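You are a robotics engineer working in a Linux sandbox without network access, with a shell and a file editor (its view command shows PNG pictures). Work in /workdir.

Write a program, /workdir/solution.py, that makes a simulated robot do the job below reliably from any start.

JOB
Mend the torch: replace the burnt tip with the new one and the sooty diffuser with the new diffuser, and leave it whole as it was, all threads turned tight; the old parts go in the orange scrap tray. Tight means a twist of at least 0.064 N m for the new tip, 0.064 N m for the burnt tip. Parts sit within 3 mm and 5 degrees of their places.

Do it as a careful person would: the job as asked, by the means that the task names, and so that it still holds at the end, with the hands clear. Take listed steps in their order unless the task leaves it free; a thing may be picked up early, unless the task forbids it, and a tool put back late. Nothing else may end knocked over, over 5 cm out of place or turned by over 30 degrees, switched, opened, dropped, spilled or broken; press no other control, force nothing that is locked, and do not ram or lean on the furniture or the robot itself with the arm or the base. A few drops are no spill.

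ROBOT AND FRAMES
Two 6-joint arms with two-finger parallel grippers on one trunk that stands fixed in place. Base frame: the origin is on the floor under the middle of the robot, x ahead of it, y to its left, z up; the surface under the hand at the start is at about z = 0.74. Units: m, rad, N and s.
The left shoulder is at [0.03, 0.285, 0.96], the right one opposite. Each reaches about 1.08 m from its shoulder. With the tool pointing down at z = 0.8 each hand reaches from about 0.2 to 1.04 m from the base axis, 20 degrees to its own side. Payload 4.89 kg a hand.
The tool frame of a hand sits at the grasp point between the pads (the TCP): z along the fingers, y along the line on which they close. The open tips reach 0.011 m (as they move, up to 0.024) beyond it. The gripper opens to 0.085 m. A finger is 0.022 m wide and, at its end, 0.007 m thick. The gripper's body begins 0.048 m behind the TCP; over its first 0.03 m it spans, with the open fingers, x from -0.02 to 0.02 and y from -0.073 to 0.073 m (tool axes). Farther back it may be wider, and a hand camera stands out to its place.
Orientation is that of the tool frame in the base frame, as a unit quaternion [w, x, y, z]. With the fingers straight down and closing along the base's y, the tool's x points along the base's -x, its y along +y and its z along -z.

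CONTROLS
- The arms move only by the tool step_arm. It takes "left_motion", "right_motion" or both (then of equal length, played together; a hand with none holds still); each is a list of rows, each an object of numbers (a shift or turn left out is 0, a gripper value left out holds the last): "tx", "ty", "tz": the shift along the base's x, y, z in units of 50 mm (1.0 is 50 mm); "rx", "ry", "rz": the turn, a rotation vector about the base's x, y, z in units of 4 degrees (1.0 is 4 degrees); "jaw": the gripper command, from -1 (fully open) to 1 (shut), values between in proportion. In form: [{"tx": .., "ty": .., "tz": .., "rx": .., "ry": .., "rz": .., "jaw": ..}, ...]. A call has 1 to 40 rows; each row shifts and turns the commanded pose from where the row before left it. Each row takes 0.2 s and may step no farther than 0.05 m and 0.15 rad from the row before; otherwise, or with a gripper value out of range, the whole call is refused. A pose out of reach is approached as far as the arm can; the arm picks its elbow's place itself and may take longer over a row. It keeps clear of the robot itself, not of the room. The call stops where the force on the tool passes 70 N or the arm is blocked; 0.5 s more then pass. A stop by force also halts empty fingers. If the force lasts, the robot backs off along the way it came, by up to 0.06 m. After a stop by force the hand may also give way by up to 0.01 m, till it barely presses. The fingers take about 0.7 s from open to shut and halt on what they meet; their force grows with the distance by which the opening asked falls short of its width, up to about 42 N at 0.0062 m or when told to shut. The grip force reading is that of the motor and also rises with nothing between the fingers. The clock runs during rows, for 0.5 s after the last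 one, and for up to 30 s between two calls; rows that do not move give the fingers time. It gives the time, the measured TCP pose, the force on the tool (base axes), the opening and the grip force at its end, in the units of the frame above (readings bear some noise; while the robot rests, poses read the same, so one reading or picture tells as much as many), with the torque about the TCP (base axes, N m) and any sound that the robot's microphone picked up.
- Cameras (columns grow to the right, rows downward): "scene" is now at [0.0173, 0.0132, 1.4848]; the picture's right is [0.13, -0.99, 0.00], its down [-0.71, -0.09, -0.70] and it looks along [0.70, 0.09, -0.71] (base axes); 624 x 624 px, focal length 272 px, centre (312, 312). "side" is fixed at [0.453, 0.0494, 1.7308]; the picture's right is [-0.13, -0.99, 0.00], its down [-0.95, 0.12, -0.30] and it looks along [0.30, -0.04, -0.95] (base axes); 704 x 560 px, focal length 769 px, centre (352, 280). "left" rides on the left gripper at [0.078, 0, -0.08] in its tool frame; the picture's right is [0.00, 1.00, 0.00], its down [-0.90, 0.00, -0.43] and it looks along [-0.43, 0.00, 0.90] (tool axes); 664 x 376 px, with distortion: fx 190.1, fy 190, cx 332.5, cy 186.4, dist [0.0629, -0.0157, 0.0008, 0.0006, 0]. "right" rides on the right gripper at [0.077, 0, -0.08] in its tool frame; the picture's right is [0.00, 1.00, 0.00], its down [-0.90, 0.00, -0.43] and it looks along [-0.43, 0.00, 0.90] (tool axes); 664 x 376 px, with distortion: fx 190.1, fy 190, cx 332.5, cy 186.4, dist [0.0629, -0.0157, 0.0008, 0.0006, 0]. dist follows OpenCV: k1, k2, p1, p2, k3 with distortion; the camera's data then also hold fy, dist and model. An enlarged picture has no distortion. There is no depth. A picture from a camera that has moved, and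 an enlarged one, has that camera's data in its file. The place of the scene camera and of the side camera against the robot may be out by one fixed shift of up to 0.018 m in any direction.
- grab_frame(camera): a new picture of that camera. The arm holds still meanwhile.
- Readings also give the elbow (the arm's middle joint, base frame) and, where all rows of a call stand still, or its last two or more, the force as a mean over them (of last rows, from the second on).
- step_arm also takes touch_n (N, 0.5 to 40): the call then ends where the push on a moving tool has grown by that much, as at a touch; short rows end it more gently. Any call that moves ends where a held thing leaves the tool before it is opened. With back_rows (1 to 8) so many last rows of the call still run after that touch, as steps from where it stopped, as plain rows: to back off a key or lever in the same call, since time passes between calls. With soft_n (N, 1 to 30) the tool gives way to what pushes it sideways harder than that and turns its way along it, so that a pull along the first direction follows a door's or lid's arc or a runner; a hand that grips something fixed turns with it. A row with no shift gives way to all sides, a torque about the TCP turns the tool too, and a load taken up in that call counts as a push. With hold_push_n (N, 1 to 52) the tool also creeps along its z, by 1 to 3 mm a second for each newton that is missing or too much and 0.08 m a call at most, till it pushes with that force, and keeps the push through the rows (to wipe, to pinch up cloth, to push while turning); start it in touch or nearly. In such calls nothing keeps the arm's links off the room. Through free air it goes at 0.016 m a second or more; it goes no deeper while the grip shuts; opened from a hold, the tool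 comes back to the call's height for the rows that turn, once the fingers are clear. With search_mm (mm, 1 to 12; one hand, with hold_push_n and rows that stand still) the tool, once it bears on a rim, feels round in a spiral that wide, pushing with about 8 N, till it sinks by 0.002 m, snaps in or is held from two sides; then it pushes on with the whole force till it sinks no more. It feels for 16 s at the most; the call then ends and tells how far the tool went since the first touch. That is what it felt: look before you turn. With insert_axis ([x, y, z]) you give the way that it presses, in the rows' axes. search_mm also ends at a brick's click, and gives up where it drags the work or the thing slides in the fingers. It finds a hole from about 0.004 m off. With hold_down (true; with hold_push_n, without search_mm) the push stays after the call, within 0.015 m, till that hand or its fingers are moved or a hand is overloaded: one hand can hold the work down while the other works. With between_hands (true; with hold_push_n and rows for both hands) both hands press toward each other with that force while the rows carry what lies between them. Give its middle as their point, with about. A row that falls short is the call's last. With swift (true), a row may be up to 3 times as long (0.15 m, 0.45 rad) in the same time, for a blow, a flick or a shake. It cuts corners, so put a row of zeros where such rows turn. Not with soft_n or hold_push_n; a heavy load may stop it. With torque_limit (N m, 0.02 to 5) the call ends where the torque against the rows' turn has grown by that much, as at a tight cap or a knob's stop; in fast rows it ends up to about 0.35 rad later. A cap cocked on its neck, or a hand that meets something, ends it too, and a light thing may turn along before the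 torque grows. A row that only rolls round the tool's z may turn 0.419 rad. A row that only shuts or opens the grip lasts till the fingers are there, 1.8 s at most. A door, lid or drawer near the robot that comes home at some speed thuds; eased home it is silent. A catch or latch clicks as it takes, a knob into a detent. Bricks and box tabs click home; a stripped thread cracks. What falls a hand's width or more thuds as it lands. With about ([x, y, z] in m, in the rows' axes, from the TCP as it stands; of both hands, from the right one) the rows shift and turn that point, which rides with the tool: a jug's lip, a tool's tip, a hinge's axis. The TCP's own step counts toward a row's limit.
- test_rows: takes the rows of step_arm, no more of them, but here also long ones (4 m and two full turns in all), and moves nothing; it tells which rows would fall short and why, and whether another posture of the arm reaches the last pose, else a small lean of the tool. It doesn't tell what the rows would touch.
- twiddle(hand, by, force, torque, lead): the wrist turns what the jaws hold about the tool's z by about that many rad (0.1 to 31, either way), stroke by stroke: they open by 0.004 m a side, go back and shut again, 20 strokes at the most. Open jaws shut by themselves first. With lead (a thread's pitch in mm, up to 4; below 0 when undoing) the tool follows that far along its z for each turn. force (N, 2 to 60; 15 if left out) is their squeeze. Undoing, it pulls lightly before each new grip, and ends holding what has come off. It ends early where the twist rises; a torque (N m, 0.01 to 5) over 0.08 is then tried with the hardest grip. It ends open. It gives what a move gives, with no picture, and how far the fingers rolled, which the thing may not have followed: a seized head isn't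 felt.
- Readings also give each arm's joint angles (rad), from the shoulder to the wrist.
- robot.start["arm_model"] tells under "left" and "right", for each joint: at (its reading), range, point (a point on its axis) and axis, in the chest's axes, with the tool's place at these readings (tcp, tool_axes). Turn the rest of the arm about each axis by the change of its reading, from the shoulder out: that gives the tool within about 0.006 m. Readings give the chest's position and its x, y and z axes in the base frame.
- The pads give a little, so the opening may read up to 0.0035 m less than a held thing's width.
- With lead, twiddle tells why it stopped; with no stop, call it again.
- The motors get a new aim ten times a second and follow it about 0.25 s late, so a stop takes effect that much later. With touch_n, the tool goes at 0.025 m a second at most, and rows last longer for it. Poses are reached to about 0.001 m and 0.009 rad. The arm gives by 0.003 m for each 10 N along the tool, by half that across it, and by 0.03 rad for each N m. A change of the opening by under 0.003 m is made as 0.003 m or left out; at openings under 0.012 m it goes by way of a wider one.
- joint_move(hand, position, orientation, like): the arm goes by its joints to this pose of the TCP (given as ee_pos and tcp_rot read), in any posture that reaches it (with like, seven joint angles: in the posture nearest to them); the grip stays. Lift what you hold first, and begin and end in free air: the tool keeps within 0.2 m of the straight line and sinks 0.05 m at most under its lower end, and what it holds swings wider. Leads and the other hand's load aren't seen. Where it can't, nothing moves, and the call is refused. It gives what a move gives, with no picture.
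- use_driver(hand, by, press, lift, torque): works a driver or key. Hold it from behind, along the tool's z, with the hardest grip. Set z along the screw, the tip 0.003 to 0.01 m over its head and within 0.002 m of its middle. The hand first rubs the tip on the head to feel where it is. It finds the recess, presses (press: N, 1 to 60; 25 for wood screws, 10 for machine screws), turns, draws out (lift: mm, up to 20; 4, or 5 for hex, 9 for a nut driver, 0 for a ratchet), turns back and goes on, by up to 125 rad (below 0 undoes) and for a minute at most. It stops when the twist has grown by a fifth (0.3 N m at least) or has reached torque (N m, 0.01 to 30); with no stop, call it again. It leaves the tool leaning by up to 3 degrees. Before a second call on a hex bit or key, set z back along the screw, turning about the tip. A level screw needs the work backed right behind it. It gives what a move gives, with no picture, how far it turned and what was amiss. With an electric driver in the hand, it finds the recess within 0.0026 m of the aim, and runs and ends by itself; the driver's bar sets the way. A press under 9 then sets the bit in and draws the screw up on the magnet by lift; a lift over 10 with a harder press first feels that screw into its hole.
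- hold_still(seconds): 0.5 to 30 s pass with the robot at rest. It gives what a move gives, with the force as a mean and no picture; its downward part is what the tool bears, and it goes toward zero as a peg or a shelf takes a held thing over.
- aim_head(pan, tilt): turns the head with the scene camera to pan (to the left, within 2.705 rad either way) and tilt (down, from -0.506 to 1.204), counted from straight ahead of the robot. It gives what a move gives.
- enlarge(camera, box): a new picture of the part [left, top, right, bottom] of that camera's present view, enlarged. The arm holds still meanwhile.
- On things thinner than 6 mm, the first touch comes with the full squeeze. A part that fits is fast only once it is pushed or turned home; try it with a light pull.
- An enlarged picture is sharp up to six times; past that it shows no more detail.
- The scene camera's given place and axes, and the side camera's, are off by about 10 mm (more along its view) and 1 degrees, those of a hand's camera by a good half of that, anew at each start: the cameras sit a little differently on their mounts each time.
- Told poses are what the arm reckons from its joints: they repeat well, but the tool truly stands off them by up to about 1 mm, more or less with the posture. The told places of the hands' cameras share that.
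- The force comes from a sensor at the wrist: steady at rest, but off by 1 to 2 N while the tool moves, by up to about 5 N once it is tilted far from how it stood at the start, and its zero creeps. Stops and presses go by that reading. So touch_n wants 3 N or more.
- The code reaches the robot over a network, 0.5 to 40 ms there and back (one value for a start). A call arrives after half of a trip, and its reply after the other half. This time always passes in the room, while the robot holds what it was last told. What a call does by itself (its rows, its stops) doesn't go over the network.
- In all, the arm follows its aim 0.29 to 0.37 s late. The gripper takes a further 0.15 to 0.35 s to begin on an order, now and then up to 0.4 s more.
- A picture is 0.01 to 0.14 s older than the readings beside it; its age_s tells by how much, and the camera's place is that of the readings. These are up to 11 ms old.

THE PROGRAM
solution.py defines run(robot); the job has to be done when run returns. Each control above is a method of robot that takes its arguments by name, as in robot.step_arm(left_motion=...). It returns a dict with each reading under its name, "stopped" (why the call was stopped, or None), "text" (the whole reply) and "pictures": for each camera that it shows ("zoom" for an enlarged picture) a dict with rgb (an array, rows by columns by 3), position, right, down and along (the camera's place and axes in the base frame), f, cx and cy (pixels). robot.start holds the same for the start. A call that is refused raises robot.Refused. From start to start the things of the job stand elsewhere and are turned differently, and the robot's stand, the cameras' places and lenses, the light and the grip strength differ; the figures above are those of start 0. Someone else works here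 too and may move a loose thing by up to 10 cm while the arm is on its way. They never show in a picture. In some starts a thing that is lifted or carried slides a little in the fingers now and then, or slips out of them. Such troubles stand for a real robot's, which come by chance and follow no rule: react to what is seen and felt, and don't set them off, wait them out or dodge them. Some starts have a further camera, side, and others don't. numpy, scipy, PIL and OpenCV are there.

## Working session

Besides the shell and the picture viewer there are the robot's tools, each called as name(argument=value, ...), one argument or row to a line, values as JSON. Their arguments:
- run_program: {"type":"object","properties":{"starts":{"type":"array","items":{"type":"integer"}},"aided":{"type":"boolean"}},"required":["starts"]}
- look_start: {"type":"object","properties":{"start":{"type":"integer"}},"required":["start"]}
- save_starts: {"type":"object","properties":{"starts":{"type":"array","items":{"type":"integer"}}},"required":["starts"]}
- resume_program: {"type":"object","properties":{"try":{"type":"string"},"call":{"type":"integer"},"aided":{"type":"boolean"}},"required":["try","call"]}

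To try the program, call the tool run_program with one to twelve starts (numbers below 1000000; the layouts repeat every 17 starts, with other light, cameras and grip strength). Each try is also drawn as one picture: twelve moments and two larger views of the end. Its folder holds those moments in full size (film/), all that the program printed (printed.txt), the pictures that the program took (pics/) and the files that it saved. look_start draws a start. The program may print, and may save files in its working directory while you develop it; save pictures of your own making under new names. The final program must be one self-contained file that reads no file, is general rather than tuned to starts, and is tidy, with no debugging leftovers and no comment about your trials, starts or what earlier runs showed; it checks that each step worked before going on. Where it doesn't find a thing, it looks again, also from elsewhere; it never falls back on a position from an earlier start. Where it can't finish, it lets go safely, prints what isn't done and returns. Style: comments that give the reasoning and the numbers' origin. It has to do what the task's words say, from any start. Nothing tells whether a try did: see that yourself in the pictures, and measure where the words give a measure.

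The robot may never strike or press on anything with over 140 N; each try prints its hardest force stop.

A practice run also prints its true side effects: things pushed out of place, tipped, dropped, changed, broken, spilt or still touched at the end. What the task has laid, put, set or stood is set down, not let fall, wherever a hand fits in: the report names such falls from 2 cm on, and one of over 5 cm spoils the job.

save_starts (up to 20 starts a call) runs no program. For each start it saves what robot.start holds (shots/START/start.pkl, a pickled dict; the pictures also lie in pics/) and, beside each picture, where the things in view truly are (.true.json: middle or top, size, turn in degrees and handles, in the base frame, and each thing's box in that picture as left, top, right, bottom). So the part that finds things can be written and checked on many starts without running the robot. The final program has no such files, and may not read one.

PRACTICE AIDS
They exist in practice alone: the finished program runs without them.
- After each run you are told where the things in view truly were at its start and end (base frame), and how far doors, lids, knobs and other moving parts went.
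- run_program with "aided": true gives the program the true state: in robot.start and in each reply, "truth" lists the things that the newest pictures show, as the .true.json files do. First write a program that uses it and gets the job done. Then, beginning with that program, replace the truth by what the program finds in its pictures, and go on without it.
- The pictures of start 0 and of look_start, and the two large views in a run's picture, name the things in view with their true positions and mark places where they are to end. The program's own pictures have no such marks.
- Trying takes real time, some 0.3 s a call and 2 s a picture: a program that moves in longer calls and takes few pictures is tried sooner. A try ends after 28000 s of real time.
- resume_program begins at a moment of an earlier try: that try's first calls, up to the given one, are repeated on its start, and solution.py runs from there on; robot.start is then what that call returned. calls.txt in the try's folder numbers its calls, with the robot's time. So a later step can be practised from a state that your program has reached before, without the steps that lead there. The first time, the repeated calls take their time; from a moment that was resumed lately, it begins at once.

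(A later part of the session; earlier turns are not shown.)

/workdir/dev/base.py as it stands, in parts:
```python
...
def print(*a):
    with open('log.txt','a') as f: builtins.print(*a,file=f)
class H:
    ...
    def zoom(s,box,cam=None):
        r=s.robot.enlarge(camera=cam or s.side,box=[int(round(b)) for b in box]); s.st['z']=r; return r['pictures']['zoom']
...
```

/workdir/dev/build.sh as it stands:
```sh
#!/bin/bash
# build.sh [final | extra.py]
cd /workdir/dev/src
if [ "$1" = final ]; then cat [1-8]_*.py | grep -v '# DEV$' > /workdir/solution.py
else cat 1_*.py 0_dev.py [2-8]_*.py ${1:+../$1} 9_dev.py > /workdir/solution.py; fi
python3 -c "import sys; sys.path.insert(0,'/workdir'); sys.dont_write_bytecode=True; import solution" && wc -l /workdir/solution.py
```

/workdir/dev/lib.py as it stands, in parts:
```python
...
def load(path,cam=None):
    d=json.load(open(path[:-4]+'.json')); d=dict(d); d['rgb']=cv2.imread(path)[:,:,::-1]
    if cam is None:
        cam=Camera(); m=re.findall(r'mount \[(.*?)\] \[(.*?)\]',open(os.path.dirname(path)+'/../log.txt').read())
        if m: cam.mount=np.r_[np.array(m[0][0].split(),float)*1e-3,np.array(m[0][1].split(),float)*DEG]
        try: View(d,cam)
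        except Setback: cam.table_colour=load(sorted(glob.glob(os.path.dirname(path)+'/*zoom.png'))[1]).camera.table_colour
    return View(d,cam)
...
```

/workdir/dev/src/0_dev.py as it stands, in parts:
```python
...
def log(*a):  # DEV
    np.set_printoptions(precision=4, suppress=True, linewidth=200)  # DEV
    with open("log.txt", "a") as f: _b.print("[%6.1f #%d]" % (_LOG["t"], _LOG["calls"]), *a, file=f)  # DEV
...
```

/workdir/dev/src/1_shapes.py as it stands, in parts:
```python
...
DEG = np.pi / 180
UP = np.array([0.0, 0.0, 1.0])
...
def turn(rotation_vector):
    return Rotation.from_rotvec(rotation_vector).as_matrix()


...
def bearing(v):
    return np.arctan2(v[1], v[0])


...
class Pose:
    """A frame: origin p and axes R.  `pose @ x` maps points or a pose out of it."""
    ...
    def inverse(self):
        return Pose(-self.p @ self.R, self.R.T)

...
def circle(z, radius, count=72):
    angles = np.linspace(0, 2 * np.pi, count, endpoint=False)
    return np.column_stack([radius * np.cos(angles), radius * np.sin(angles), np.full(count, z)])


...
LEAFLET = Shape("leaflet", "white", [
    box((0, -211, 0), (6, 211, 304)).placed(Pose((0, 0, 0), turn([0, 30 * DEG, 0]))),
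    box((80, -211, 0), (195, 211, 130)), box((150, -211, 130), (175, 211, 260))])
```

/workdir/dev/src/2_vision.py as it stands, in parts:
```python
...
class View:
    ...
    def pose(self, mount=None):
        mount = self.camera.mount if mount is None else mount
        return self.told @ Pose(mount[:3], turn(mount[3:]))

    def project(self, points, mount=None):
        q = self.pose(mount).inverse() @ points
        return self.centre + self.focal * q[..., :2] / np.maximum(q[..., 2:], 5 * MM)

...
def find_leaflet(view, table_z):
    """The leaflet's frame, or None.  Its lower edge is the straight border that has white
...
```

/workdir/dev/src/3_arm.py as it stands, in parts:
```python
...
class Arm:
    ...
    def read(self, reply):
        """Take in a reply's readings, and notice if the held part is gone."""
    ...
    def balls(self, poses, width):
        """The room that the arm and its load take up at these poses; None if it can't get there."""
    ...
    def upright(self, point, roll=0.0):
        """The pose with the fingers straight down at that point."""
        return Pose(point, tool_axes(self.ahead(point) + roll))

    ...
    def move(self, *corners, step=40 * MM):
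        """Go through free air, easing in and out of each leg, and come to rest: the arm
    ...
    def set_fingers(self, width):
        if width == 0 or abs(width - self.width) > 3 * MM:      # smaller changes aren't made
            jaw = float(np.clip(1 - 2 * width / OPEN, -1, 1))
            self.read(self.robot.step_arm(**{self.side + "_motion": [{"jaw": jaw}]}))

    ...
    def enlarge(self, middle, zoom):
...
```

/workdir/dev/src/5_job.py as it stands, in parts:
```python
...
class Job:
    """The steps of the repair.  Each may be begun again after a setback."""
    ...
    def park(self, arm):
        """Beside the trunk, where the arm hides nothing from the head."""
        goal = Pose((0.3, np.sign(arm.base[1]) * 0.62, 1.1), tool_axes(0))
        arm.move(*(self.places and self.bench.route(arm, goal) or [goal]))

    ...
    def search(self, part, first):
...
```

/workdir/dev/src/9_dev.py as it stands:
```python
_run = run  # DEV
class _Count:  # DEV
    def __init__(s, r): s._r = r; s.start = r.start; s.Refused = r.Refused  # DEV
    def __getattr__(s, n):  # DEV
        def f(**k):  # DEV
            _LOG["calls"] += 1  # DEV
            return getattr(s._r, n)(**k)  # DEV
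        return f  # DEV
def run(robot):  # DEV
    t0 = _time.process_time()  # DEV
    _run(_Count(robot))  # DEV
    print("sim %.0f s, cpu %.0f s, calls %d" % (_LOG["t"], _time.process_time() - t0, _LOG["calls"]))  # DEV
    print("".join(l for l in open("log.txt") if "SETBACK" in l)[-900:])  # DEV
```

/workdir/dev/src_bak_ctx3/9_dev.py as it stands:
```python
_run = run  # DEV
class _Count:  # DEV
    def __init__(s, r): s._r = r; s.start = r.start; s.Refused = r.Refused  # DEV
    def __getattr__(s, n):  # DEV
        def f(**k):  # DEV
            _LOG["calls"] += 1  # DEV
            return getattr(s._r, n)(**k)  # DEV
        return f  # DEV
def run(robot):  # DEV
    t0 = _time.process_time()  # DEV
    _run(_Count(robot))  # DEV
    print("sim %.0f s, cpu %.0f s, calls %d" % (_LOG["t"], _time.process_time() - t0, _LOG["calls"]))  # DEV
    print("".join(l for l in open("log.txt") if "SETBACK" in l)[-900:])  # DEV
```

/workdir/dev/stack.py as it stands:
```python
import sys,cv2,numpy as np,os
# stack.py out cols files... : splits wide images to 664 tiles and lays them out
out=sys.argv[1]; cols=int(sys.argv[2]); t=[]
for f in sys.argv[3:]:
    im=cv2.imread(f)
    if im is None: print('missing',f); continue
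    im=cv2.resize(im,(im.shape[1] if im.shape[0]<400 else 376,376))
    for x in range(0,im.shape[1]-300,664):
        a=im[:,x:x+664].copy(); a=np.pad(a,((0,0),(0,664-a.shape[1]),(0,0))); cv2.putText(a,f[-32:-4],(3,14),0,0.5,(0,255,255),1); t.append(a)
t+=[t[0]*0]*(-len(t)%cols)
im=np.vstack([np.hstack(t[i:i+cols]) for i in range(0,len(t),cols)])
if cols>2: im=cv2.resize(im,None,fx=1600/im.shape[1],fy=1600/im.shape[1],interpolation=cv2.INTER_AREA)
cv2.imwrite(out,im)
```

View /tmp/b.png

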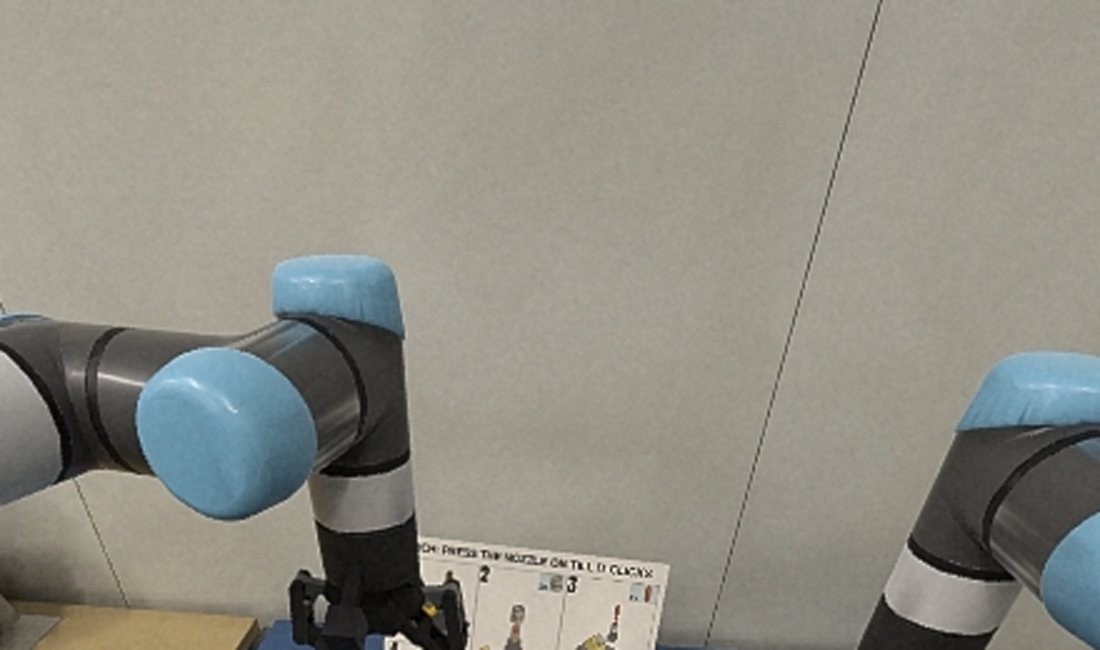

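```bash
cd /workdir/dev && cat > x5.py <<'EOF'
def run(robot):
    job=Job(robot); arm=job.arm
    job.park(job.arms[0])
    robot.aim_head(pan=-0.3,tilt=0.45)
    ims=[]
    for roll in (0,90,170):
        arm.move(arm.upright(np.array([0.62,-0.2,1.2]),roll*DEG))
        arm.set_fingers(0.032)
        g=robot.grab_frame(camera="scene")["pictures"]["scene"]
        R=np.column_stack([g[k] for k in ("right","down","along")])
        q=(arm.pose@(0,0,-0.08)-g["position"])@R; c=np.array([g["cx"],g["cy"]])+g["f"]*q[:2]/q[2]
        g=robot.enlarge(camera="scene",box=[int(c[0]-70),int(c[1]-70),int(c[0]+70),int(c[1]+70)])["pictures"]["zoom"]
        R=np.column_stack([g[k] for k in ("right","down","along")])
        im=np.uint8(255*(g["rgb"][:,:,::-1]/255.)**0.6).copy()
        for b in arm.balls([arm.pose],arm.width):
            if b[3]<0.012: continue
            q=(b[:3]-g["position"])@R; c=np.array([g["cx"],g["cy"]])+g["f"]*q[:2]/q[2]
            cv2.circle(im,tuple(np.int32(c)),int(g["f"]*b[3]/q[2]),(0,255,0),1)
        ims.append(im)
    cv2.imwrite("hand.png",np.hstack(ims))
EOF
./build.sh x5.py
```

```text
1678 /workdir/solution.py
```

run_program(
  starts=[114],
  aided=true,
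)

```text
start 114: the program ran to its end; ended at 20 s after 12 calls; force stops 0; side effects: none; picture: runs/015_start114/film.png
truly, at the start (base frame, m): new diffuser middle [0.563, -0.11, 0.751], turned -34.0 degrees; new tip middle [0.584, -0.012, 0.758], turned -155.0 degrees; torch nozzle middle [0.734, -0.05, 0.861], turned -90.0 degrees; burnt tip middle [0.734, -0.05, 0.875], turned -90.0 degrees; orange scrap tray top [0.62, 0.138, 0.744], turned -106.0 degrees; orange scrap tray middle [0.62, 0.138, 0.755], turned -106.0 degrees
truly, at the end (base frame, m): new diffuser middle [0.563, -0.11, 0.751], turned -34.0 degrees; new tip middle [0.584, -0.012, 0.758], turned -155.0 degrees; torch nozzle middle [0.734, -0.05, 0.861], turned -90.0 degrees; burnt tip middle [0.734, -0.05, 0.875], turned -90.0 degrees; orange scrap tray top [0.62, 0.138, 0.744], turned -106.0 degrees
sim 20 s, cpu 0 s, calls 12
```

View /workdir/runs/015_start114/hand.png

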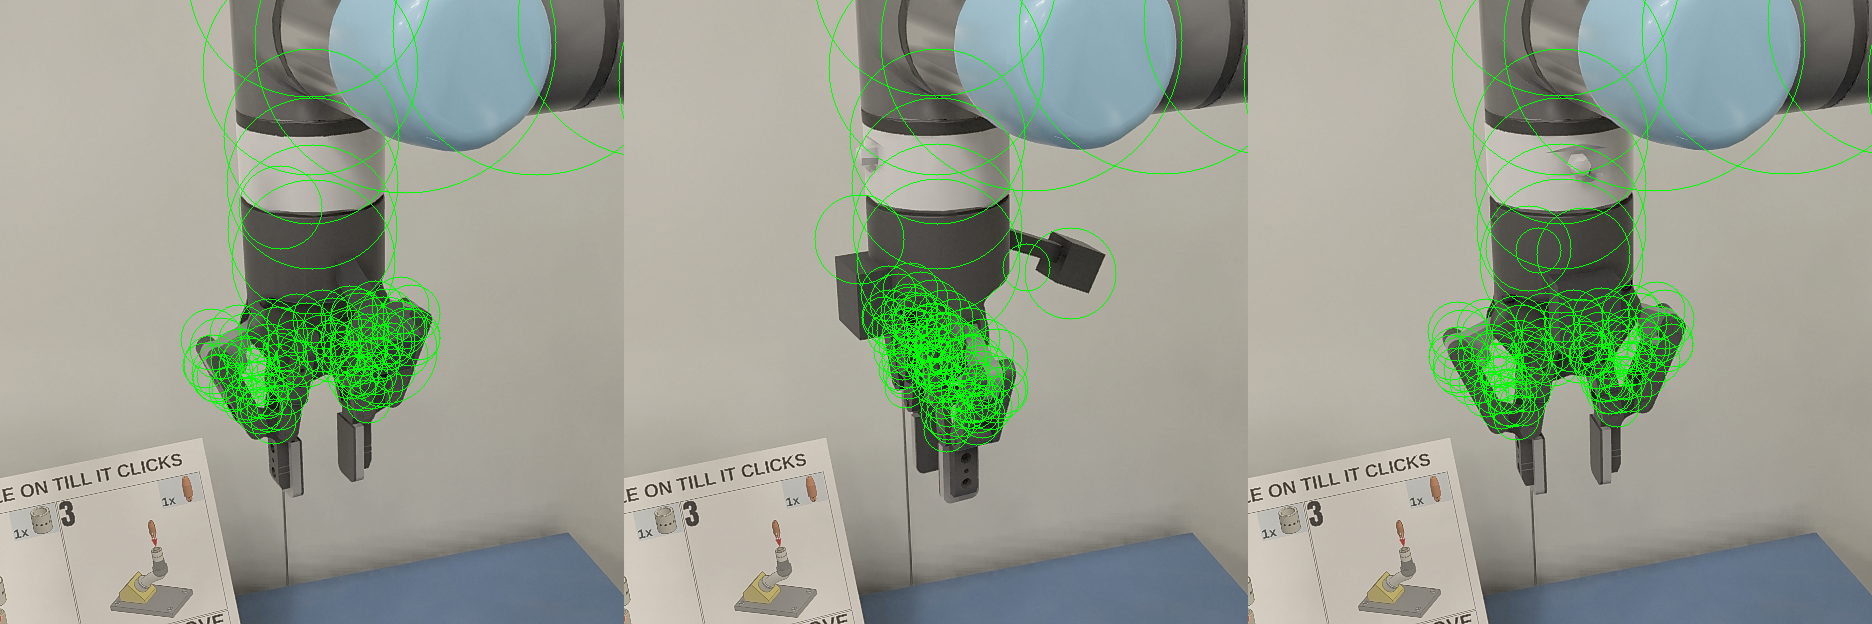

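```bash
cd /workdir && ls runs/015_start114/pics; python3 -c "
import cv2,numpy as np,glob
f=sorted(glob.glob('runs/015_start114/pics/*zoom*.png'))
cv2.imwrite('/tmp/b.png',np.hstack([cv2.resize(np.uint8(255*(cv2.imread(x)[120:520,140:500]/255.)**0.45),None,fx=1.7,fy=1.7) for x in f]))"
```

```text
000_left.json
000_left.png
000_right.json
000_right.png
000_scene.json
000_scene.png
000_side.json
000_side.png
007_scene.json
007_scene.png
008_zoom.json
008_zoom.png
010_scene.json
010_scene.png
011_zoom.json
011_zoom.png
013_scene.json
013_scene.png
014_zoom.json
014_zoom.png
```

View /tmp/b.png

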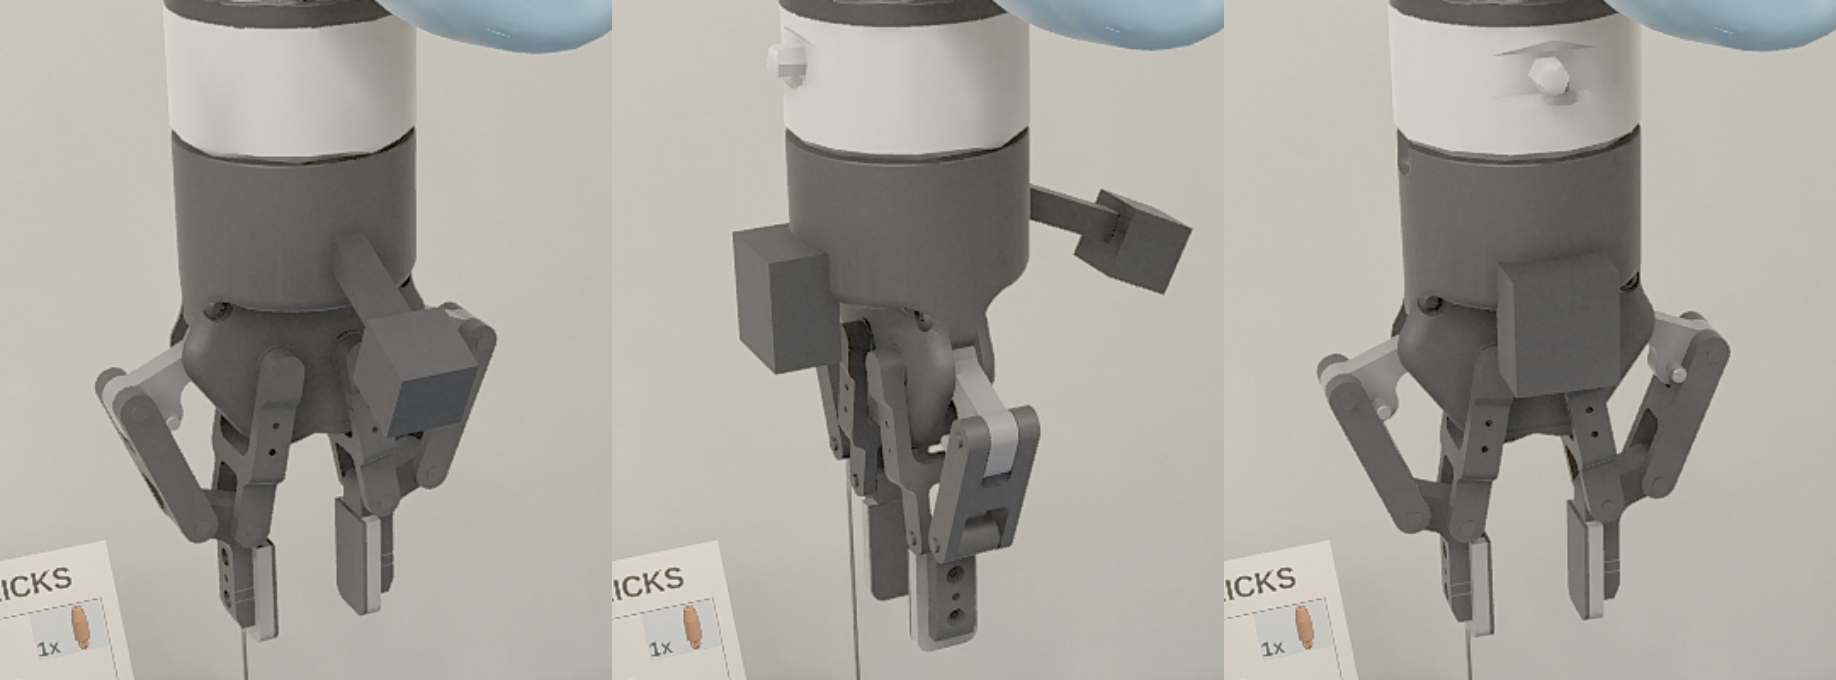

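```bash
cd /workdir && python3 - <<'EOF'
import glob,re,numpy as np,collections
D=collections.defaultdict(list)
for f in sorted(glob.glob('runs/01[1-4]_*/log.txt')):
    L=open(f).read().split('\n'); step=''
    for i,l in enumerate(L):
        if 'STEP' in l: step=l.split('STEP')[1]
        if 'TOUCH' in l:
            F=np.array(re.search(r'F \[([^\]]*)\]',l)[1].split(),float)
            prev=[x for x in L[:i] if ' F [' in x][-1]
            F0=np.array(re.search(r'F \[([^\]]*)\]',prev)[1].split(),float)
            nxt=re.sub(r'^\[.*?\] *','',L[i+1]).split()[0]
            D[step,nxt].append((round(np.linalg.norm(F-F0),1),f[5:-8].replace('_start',':')+re.search(r'#\d+',l)[0]))
for k,v in D.items():
    v.sort(); print(k,len(v),'med',v[len(v)//2][0],'max',v[-1][0],'low',' '.join('%.1f@%s'%x for x in v[:4]))
EOF
```

```text
(' find the torch', '.') 28 med 1.0 max 1.8 low 0.4@011:13#22 0.5@011:1#22 0.5@014:118#22 0.6@014:119#22
(' pull the nozzle off', '.') 18 med 1.6 max 2.2 low 0.9@011:4#53 0.9@013:113#55 1.0@013:110#54 1.0@014:123#52
(' put the burnt tip in the tray', '.') 24 med 1.2 max 2.1 low 0.5@013:113#77 0.6@014:114#176 0.7@011:6#105 0.9@013:103#74
(' put the sooty diffuser in the tray', '.') 22 med 0.9 max 1.5 low 0.4@011:3#136 0.5@011:6#131 0.6@013:109#105 0.6@013:110#111
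(' slip the new diffuser on', 'INSERT') 22 med 1.1 max 1.7 low 0.3@013:113#132 0.7@014:120#248 0.8@013:102#137 0.8@013:104#142
(' screw the new tip in', 'INSERT') 23 med 1.0 max 1.7 low 0.5@014:122#577 0.6@013:110#179 0.6@014:116#296 0.6@014:119#219
(' press the nozzle on', 'INSERT') 22 med 0.9 max 1.5 low 0.3@011:13#277 0.6@013:107#458 0.6@014:114#379 0.6@014:120#398
(' press the nozzle on', 'PRESSED') 22 med 2.1 max 4.6 low 1.0@011:2#274 1.4@011:4#299 1.5@013:110#221 1.6@011:13#278
(' slip the new diffuser on', '.') 31 med 0.8 max 1.8 low 0.1@014:122#224 0.3@014:123#226 0.4@013:103#529 0.4@014:119#176
('', '.') 8 med 1.3 max 2.1 low 0.6@012:3#22 0.8@012:13#22 0.9@012:1#22 1.0@012:2#22
(' press the nozzle on', '.') 34 med 1.6 max 2.6 low 0.8@014:120#378 0.9@014:116#839 0.9@014:116#900 1.0@014:116#640
(' screw the new tip in', '.') 38 med 0.9 max 2.0 low 0.3@014:123#353 0.4@014:123#679 0.5@014:122#513 0.5@014:123#657
(' put the burnt tip in the tray', 'SETBACK') 3 med 0.8 max 1.3 low 0.7@014:114#121 0.8@014:114#106 1.3@014:114#134
(' pull the nozzle off', 'SETBACK') 11 med 2.1 max 8.8 low 1.5@014:115#67 1.9@014:115#82 2.0@014:115#57 2.0@014:115#72
```

```bash
cd /workdir/runs/014_start114 && ls pics | sed -n '/09[0-9]_/p;/10[0-9]_/p' | grep png; python3 ../../dev/stack.py /tmp/b.png 2 fit20_locate2.jpg fit21_hover.jpg $(ls pics/09[0-9]_zoom.png | head -3) ; grep -n "SURVEY" log.txt | head -2; grep -E "FIND|locate2" log.txt | head -12 | cut -c1-140
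```

```text
092_zoom.png
094_zoom.png
096_zoom.png
099_zoom.png
24:[  61.4 #26] SURVEY {'torch': (array([ 0.7346, -0.0501,  0.7392]), 90), 'plate': (array([ 0.7346, -0.0501,  0.7392]), 90), 'nozzle': (array([ 0.7346, -0.0501,  0.8602]), 90), 'leaflet': (array([0.8701, 0.0043, 0.74  ]), 7), 'burnt tip': (array([ 0.7346, -0.0501,  0.8737]), 90), 'sooty diffuser': (array([ 0.7346, -0.0501,  0.8511]), 90), 'tray': (array([0.6233, 0.1367, 0.7392]), 73), 'block': (array([ 0.7741, -0.2503,  0.7392]), 90)} [0.966  0.0153 0.74  ]
[  61.4 #26] FIND new tip None
[  70.9 #32] FIT 5 locate2 new tip [ 0.584  -0.0128  0.7579] axis [0. 0. 1.] score 0.91 sharp 0.83 moved [ 0.8 -0.   0.2] [0. 0. 0.] vs trut
[  70.9 #32] FIND new diffuser None
[ 104.3 #46] FIT 10 locate2 new diffuser [ 0.5627 -0.1102  0.7504] axis [0. 0. 1.] score 0.77 sharp 0.92 moved [-0.1 -0.3  0.3] [0. 0. 0.] v
[ 154.7 #68] FIND nozzle [ 0.5547 -0.1118  0.9492]
[ 165.4 #74] FIT 15 locate2 nozzle [ 0.5665 -0.1618  0.7537] axis [-0.44  -0.898  0.012] score 0.95 sharp 0.88 moved [-0.8 -5.4  2.9] [ 8.1 
[ 318.8 #92] FIND burnt tip [0.6425 0.1034 0.9345]
[ 334.6 #102] FIT 20 locate2 burnt tip [0.8333 0.0308 0.7452] axis [ 0.804  0.594 -0.019] score 0.80 sharp 0.84 moved [0.  0.2 0.3] [-0.5  1
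[ 355.5 #111] FIND burnt tip [0.8333 0.0308 0.7453]
[ 363.5 #115] FIT 23 locate2 burnt tip [0.8333 0.0308 0.7452] axis [ 0.804  0.594 -0.018] score 0.79 sharp 0.83 moved [-0. -0. -0.] [-0.5  1
[ 387.0 #126] FIND burnt tip [0.8333 0.0308 0.7453]
[ 395.0 #130] FIT 26 locate2 burnt tip [0.8334 0.031  0.7451] axis [ 0.803  0.596 -0.018] score 0.79 sharp 0.82 moved [0.1 0.1 0.2] [-0.6  1
```

View /tmp/b.png

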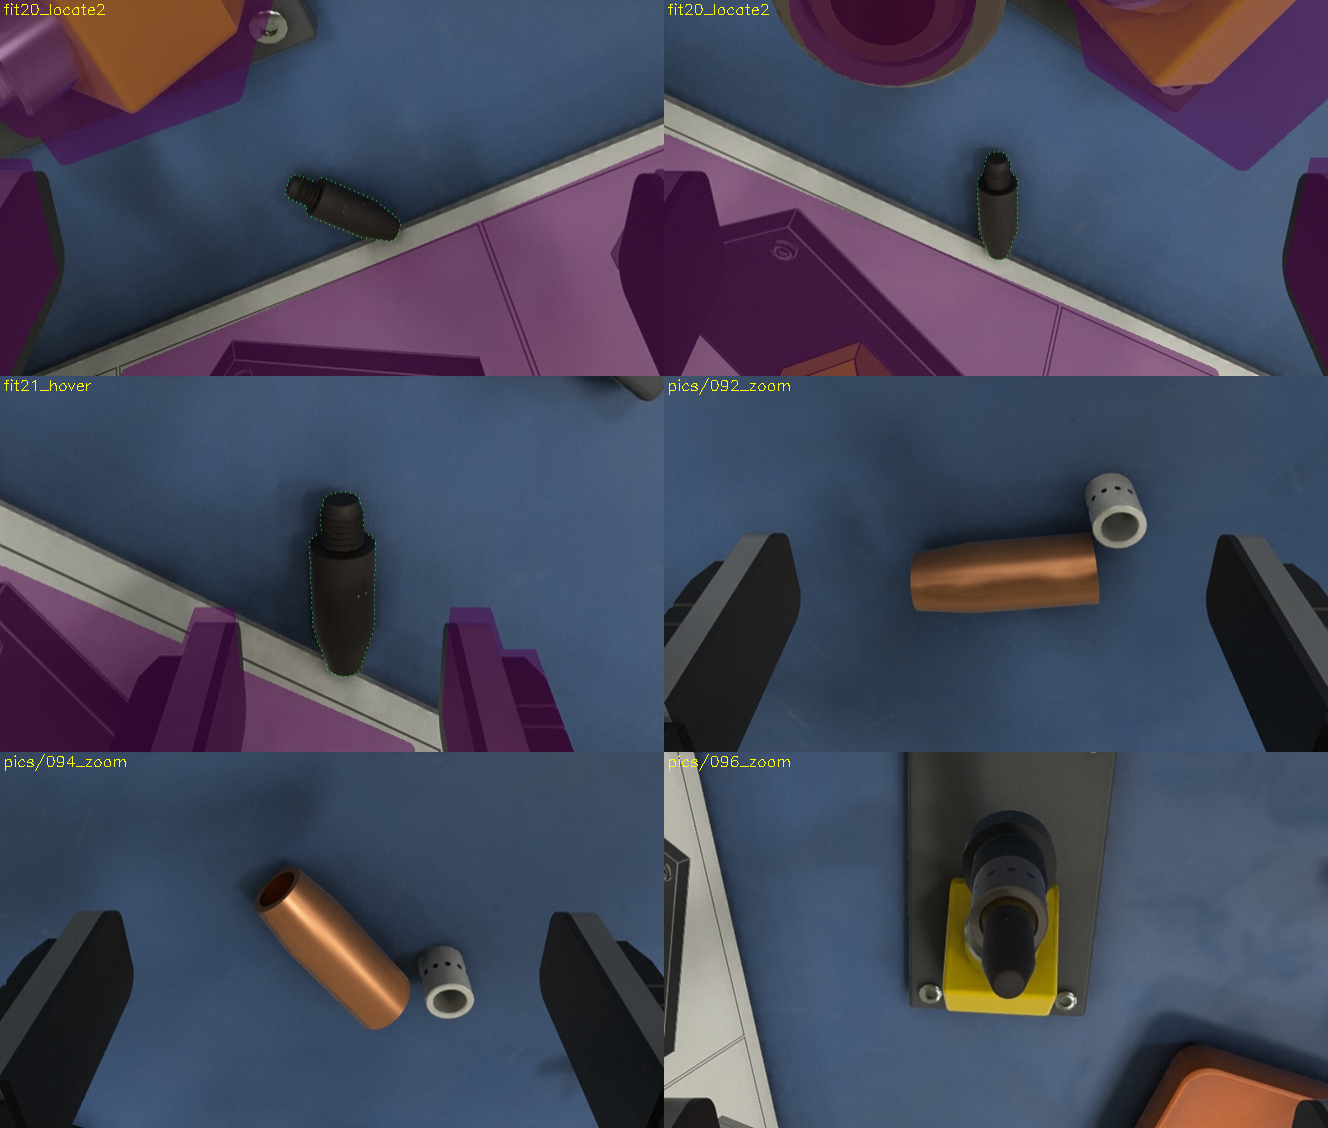

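```bash
cd /workdir/dev; cat lib.py; ls ../shots | head -30; python3 - <<'EOF'
import json,glob
for f in sorted(glob.glob('/workdir/shots/12/pics/*scene.true.json')): print(open(f).read()[:3000])
EOF
for r in 120 121; do grep -B3 "cannot get at" ../runs/014_start$r/log.txt | grep -E "FIT" | cut -c1-150 | awk 'NR%5==1'; grep -E "TRAY|SURVEY" ../runs/014_start$r/log.txt | cut -c1-600| awk 'NR<3 || NR%4==0'; done
```

```text
import pickle,sys,time,json,glob,re,os
exec(''.join(open('/workdir/dev/src/'+f).read() for f in ('1_shapes.py','0_dev.py','2_vision.py','3_arm.py','4_bench.py')))
np.set_printoptions(precision=4,suppress=True,linewidth=200)
def log(*a): print(*a)
def load(path,cam=None):
    d=json.load(open(path[:-4]+'.json')); d=dict(d); d['rgb']=cv2.imread(path)[:,:,::-1]
    if cam is None:
        cam=Camera(); m=re.findall(r'mount \[(.*?)\] \[(.*?)\]',open(os.path.dirname(path)+'/../log.txt').read())
        if m: cam.mount=np.r_[np.array(m[0][0].split(),float)*1e-3,np.array(m[0][1].split(),float)*DEG]
        try: View(d,cam)
        except Setback: cam.table_colour=load(sorted(glob.glob(os.path.dirname(path)+'/*zoom.png'))[1]).camera.table_colour
    return View(d,cam)
PARTS={p.name:p for p in (NOZZLE,BURNT_TIP,NEW_TIP,SOOTY_DIFFUSER,NEW_DIFFUSER)}
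def views13(e):
    vs=[]
    for path,(p,yaw,tilt,w) in e['pics']:
        v=load(path); v.ignore([Pose(p,tool_axes(yaw,tilt))@x for x in finger_pieces(w)],1); vs.append(v)
    return vs
def pmap(f,xs):
    import multiprocessing as mp
    cv2.setNumThreads(0)
    with mp.get_context('fork').Pool(os.cpu_count()) as P: return P.map(f,xs,1)
0
1
10
1008
1011
1019
11
12
13
14
15
16
17
18
19
2
25
3
33
4
42
5
50
5000
5001
59
6
67
7
77777
{"time_s": 0.0, "things": [{"name": "new diffuser", "centre": [0.563, -0.11, 0.751], "size": [0.02, 0.02, 0.022], "yaw": -34.0, "tilt": 0, "foot_top_z": [0.74, 0.762], "box": [367, 334, 375, 342]}, {"name": "new tip", "centre": [0.584, -0.012, 0.758], "size": [0.012, 0.012, 0.037], "yaw": -155.0, "tilt": 0, "foot_top_z": [0.74, 0.777]}, {"name": "torch nozzle", "centre": [0.734, -0.05, 0.861], "size": [0.027, 0.027, 0.072], "yaw": -90.0, "tilt": 0, "foot_top_z": [0.825, 0.897], "box": [353, 264, 364, 286]}, {"name": "burnt tip", "centre": [0.734, -0.05, 0.875], "size": [0.012, 0.012, 0.037], "yaw": -90.0, "tilt": 0, "foot_top_z": [0.856, 0.893]}, {"name": "orange scrap tray", "top": [0.62, 0.138, 0.744], "size": [0.12, 0.08], "yaw": -106.0}, {"name": "orange scrap tray", "centre": [0.62, 0.138, 0.755], "size": [0.14, 0.1, 0.03], "yaw": -106.0, "tilt": 0, "foot_top_z": [0.74, 0.77], "box": [274, 297, 322, 332]}]}
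[ 309.4 #93] FIT 15 locate2 burnt tip [0.796  0.0521 0.7453] axis [ 0.912  0.41  -0.023] score 0.85 sharp 0.76 moved [ 0.  -0.2  0.9] [-0.2  1.3  0. ]
[ 416.9 #150] FIT 26 locate2 sooty diffuser [0.8202 0.0427 0.7492] axis [ 0.993  0.12  -0.014] score 0.81 sharp 0.66 moved [-0.1 -0.1  0.8] [5.1 0.8 0
[  59.6 #26] SURVEY {'torch': (array([ 0.7834, -0.1015,  0.7393]), 90), 'plate': (array([ 0.7834, -0.1015,  0.7393]), 90), 'nozzle': (array([ 0.7834, -0.1015,  0.8603]), 90), 'leaflet': (array([ 0.9419, -0.015 ,  0.74  ]), 9), 'burnt tip': (array([ 0.7834, -0.1015,  0.8738]), 90), 'sooty diffuser': (array([ 0.7834, -0.1015,  0.8512]), 90), 'tray': (array([0.7258, 0.0996, 0.7393]), 112), 'block': (array([ 0.8237, -0.3018,  0.7393]), 90)} [1.0371 0.0008 0.74  ]
[ 300.3 #87] TRAY [0.7211 0.1099 0.7393] 114
[ 333.9 #105] TRAY [0.7205 0.1096 0.7393] 114
[ 425.5 #154] TRAY [0.7213 0.1103 0.7393] 114
[ 470.1 #172] FIT 31 locate2 new diffuser [0.671  0.0361 0.7499] axis [ 0.775  0.632 -0.021] score 0.69 sharp 0.88 moved [-0.3 -0.  -0.6] [-3.2  1.2  
[  61.2 #26] SURVEY {'torch': (array([ 0.8332, -0.0487,  0.7398]), 90), 'plate': (array([ 0.8332, -0.0487,  0.7398]), 90), 'nozzle': (array([ 0.8332, -0.0487,  0.8608]), 90), 'leaflet': (array([1.0161, 0.0687, 0.74  ]), 9), 'burnt tip': (array([ 0.8332, -0.0487,  0.8743]), 90), 'sooty diffuser': (array([ 0.8332, -0.0487,  0.8517]), 90), 'tray': (array([0.6722, 0.1178, 0.7398]), 107), 'block': (array([ 0.8731, -0.2489,  0.7398]), 90)} [1.1114 0.0841 0.74  ]
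[ 294.5 #81] TRAY [0.6702 0.1191 0.7398] 105
[ 347.7 #111] TRAY [0.6702 0.1192 0.7398] 105
```

```bash
cd /workdir/dev && cat > t10.py <<'EOF'
exec(open('lib.py').read())
out=[]
for r in sorted(glob.glob('/workdir/runs/01[34]_*')):
    L=open(r+'/log.txt').read()
    tz=float(re.search(r'table ([\d.]+)',L)[1])
    m=re.search(r"'leaflet': \(array\(\[(.*?)\]\), (-?\d+)",L); old=Pose(np.array(m[1].split(','),float),turn(int(m[2])*DEG*UP))
    zs=sorted(glob.glob(r+'/pics/*zoom.png'))
    v=load(zs[8]); lf=find_leaflet(v,tz)
    v0=load(zs[1]); lf0=find_leaflet(v0,tz)
    print(r[-3:],*[(((old.inverse()@x).p*1e3).round(), round(bearing(x.R[:,0])/DEG,1)) if x else None for x in (lf,lf0)],m[2])
    im=np.ascontiguousarray(v.picture['rgb'][:,:,::-1])
    for P,c in ((old,(0,0,255)),(lf,(0,255,0)),(lf0,(255,255,0))):
        if P: cv2.polylines(im,[cv2.convexHull(np.int32(v.project(P@LEAFLET.pieces[0])))],True,c,1)
    cv2.imwrite('/tmp/l%s.png'%r[-3:],im)
EOF
python3 t10.py; python3 stack.py /tmp/b.png 3 /tmp/l10[2-7].png /tmp/l11[4-6].png
```

```text
102 None None -7
103 (array([-17.,  17.,   0.]), np.float64(9.9)) (array([-18.,   1.,   0.]), np.float64(10.1)) 10
104 (array([-10.,   2.,  -0.]), np.float64(6.6)) (array([-11.,   2.,  -0.]), np.float64(6.7)) 6
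105 None None -3
106 None None -7
107 None (array([-14., -27.,  -1.]), np.float64(11.1)) 11
108 (array([-20.,   2.,  -0.]), np.float64(-10.6)) (array([-21.,   3.,  -0.]), np.float64(-10.7)) -11
109 (array([-17.,  -8.,   1.]), np.float64(1.2)) (array([-17.,  -8.,   1.]), np.float64(1.4)) 2
110 (array([-666.,  -54.,   -0.]), np.float64(-12.7)) (array([-666.,  -55.,   -0.]), np.float64(-12.7)) -90
111 None (array([-10., -24.,   1.]), np.float64(0.2)) -1
112 (array([-18.,  -3.,  -0.]), np.float64(0.3)) (array([-19.,  -2.,  -0.]), np.float64(0.4)) 1
113 (array([-13.,  -2.,  -0.]), np.float64(-4.3)) (array([-13.,  -2.,  -0.]), np.float64(-4.1)) -4
114 None (array([-15., -26.,  -1.]), np.float64(4.8)) 7
115 (array([-277., -439.,   -0.]), np.float64(-15.3)) (array([-277., -439.,   -0.]), np.float64(-15.3)) 0
116 (array([-14.,   2.,  -1.]), np.float64(5.9)) (array([-15.,   3.,  -1.]), np.float64(5.6)) 5
117 (array([-10.,  -7.,  -0.]), np.float64(-16.9)) (array([-10.,  -9.,  -0.]), np.float64(-16.9)) -17
118 None (array([-13., -22.,  -0.]), np.float64(4.0)) 4
119 None None -7
120 (array([-8., 12., -1.]), np.float64(9.8)) (array([-8.,  5., -1.]), np.float64(10.1)) 9
121 None None 9
122 None None -4
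123 None None -6
```

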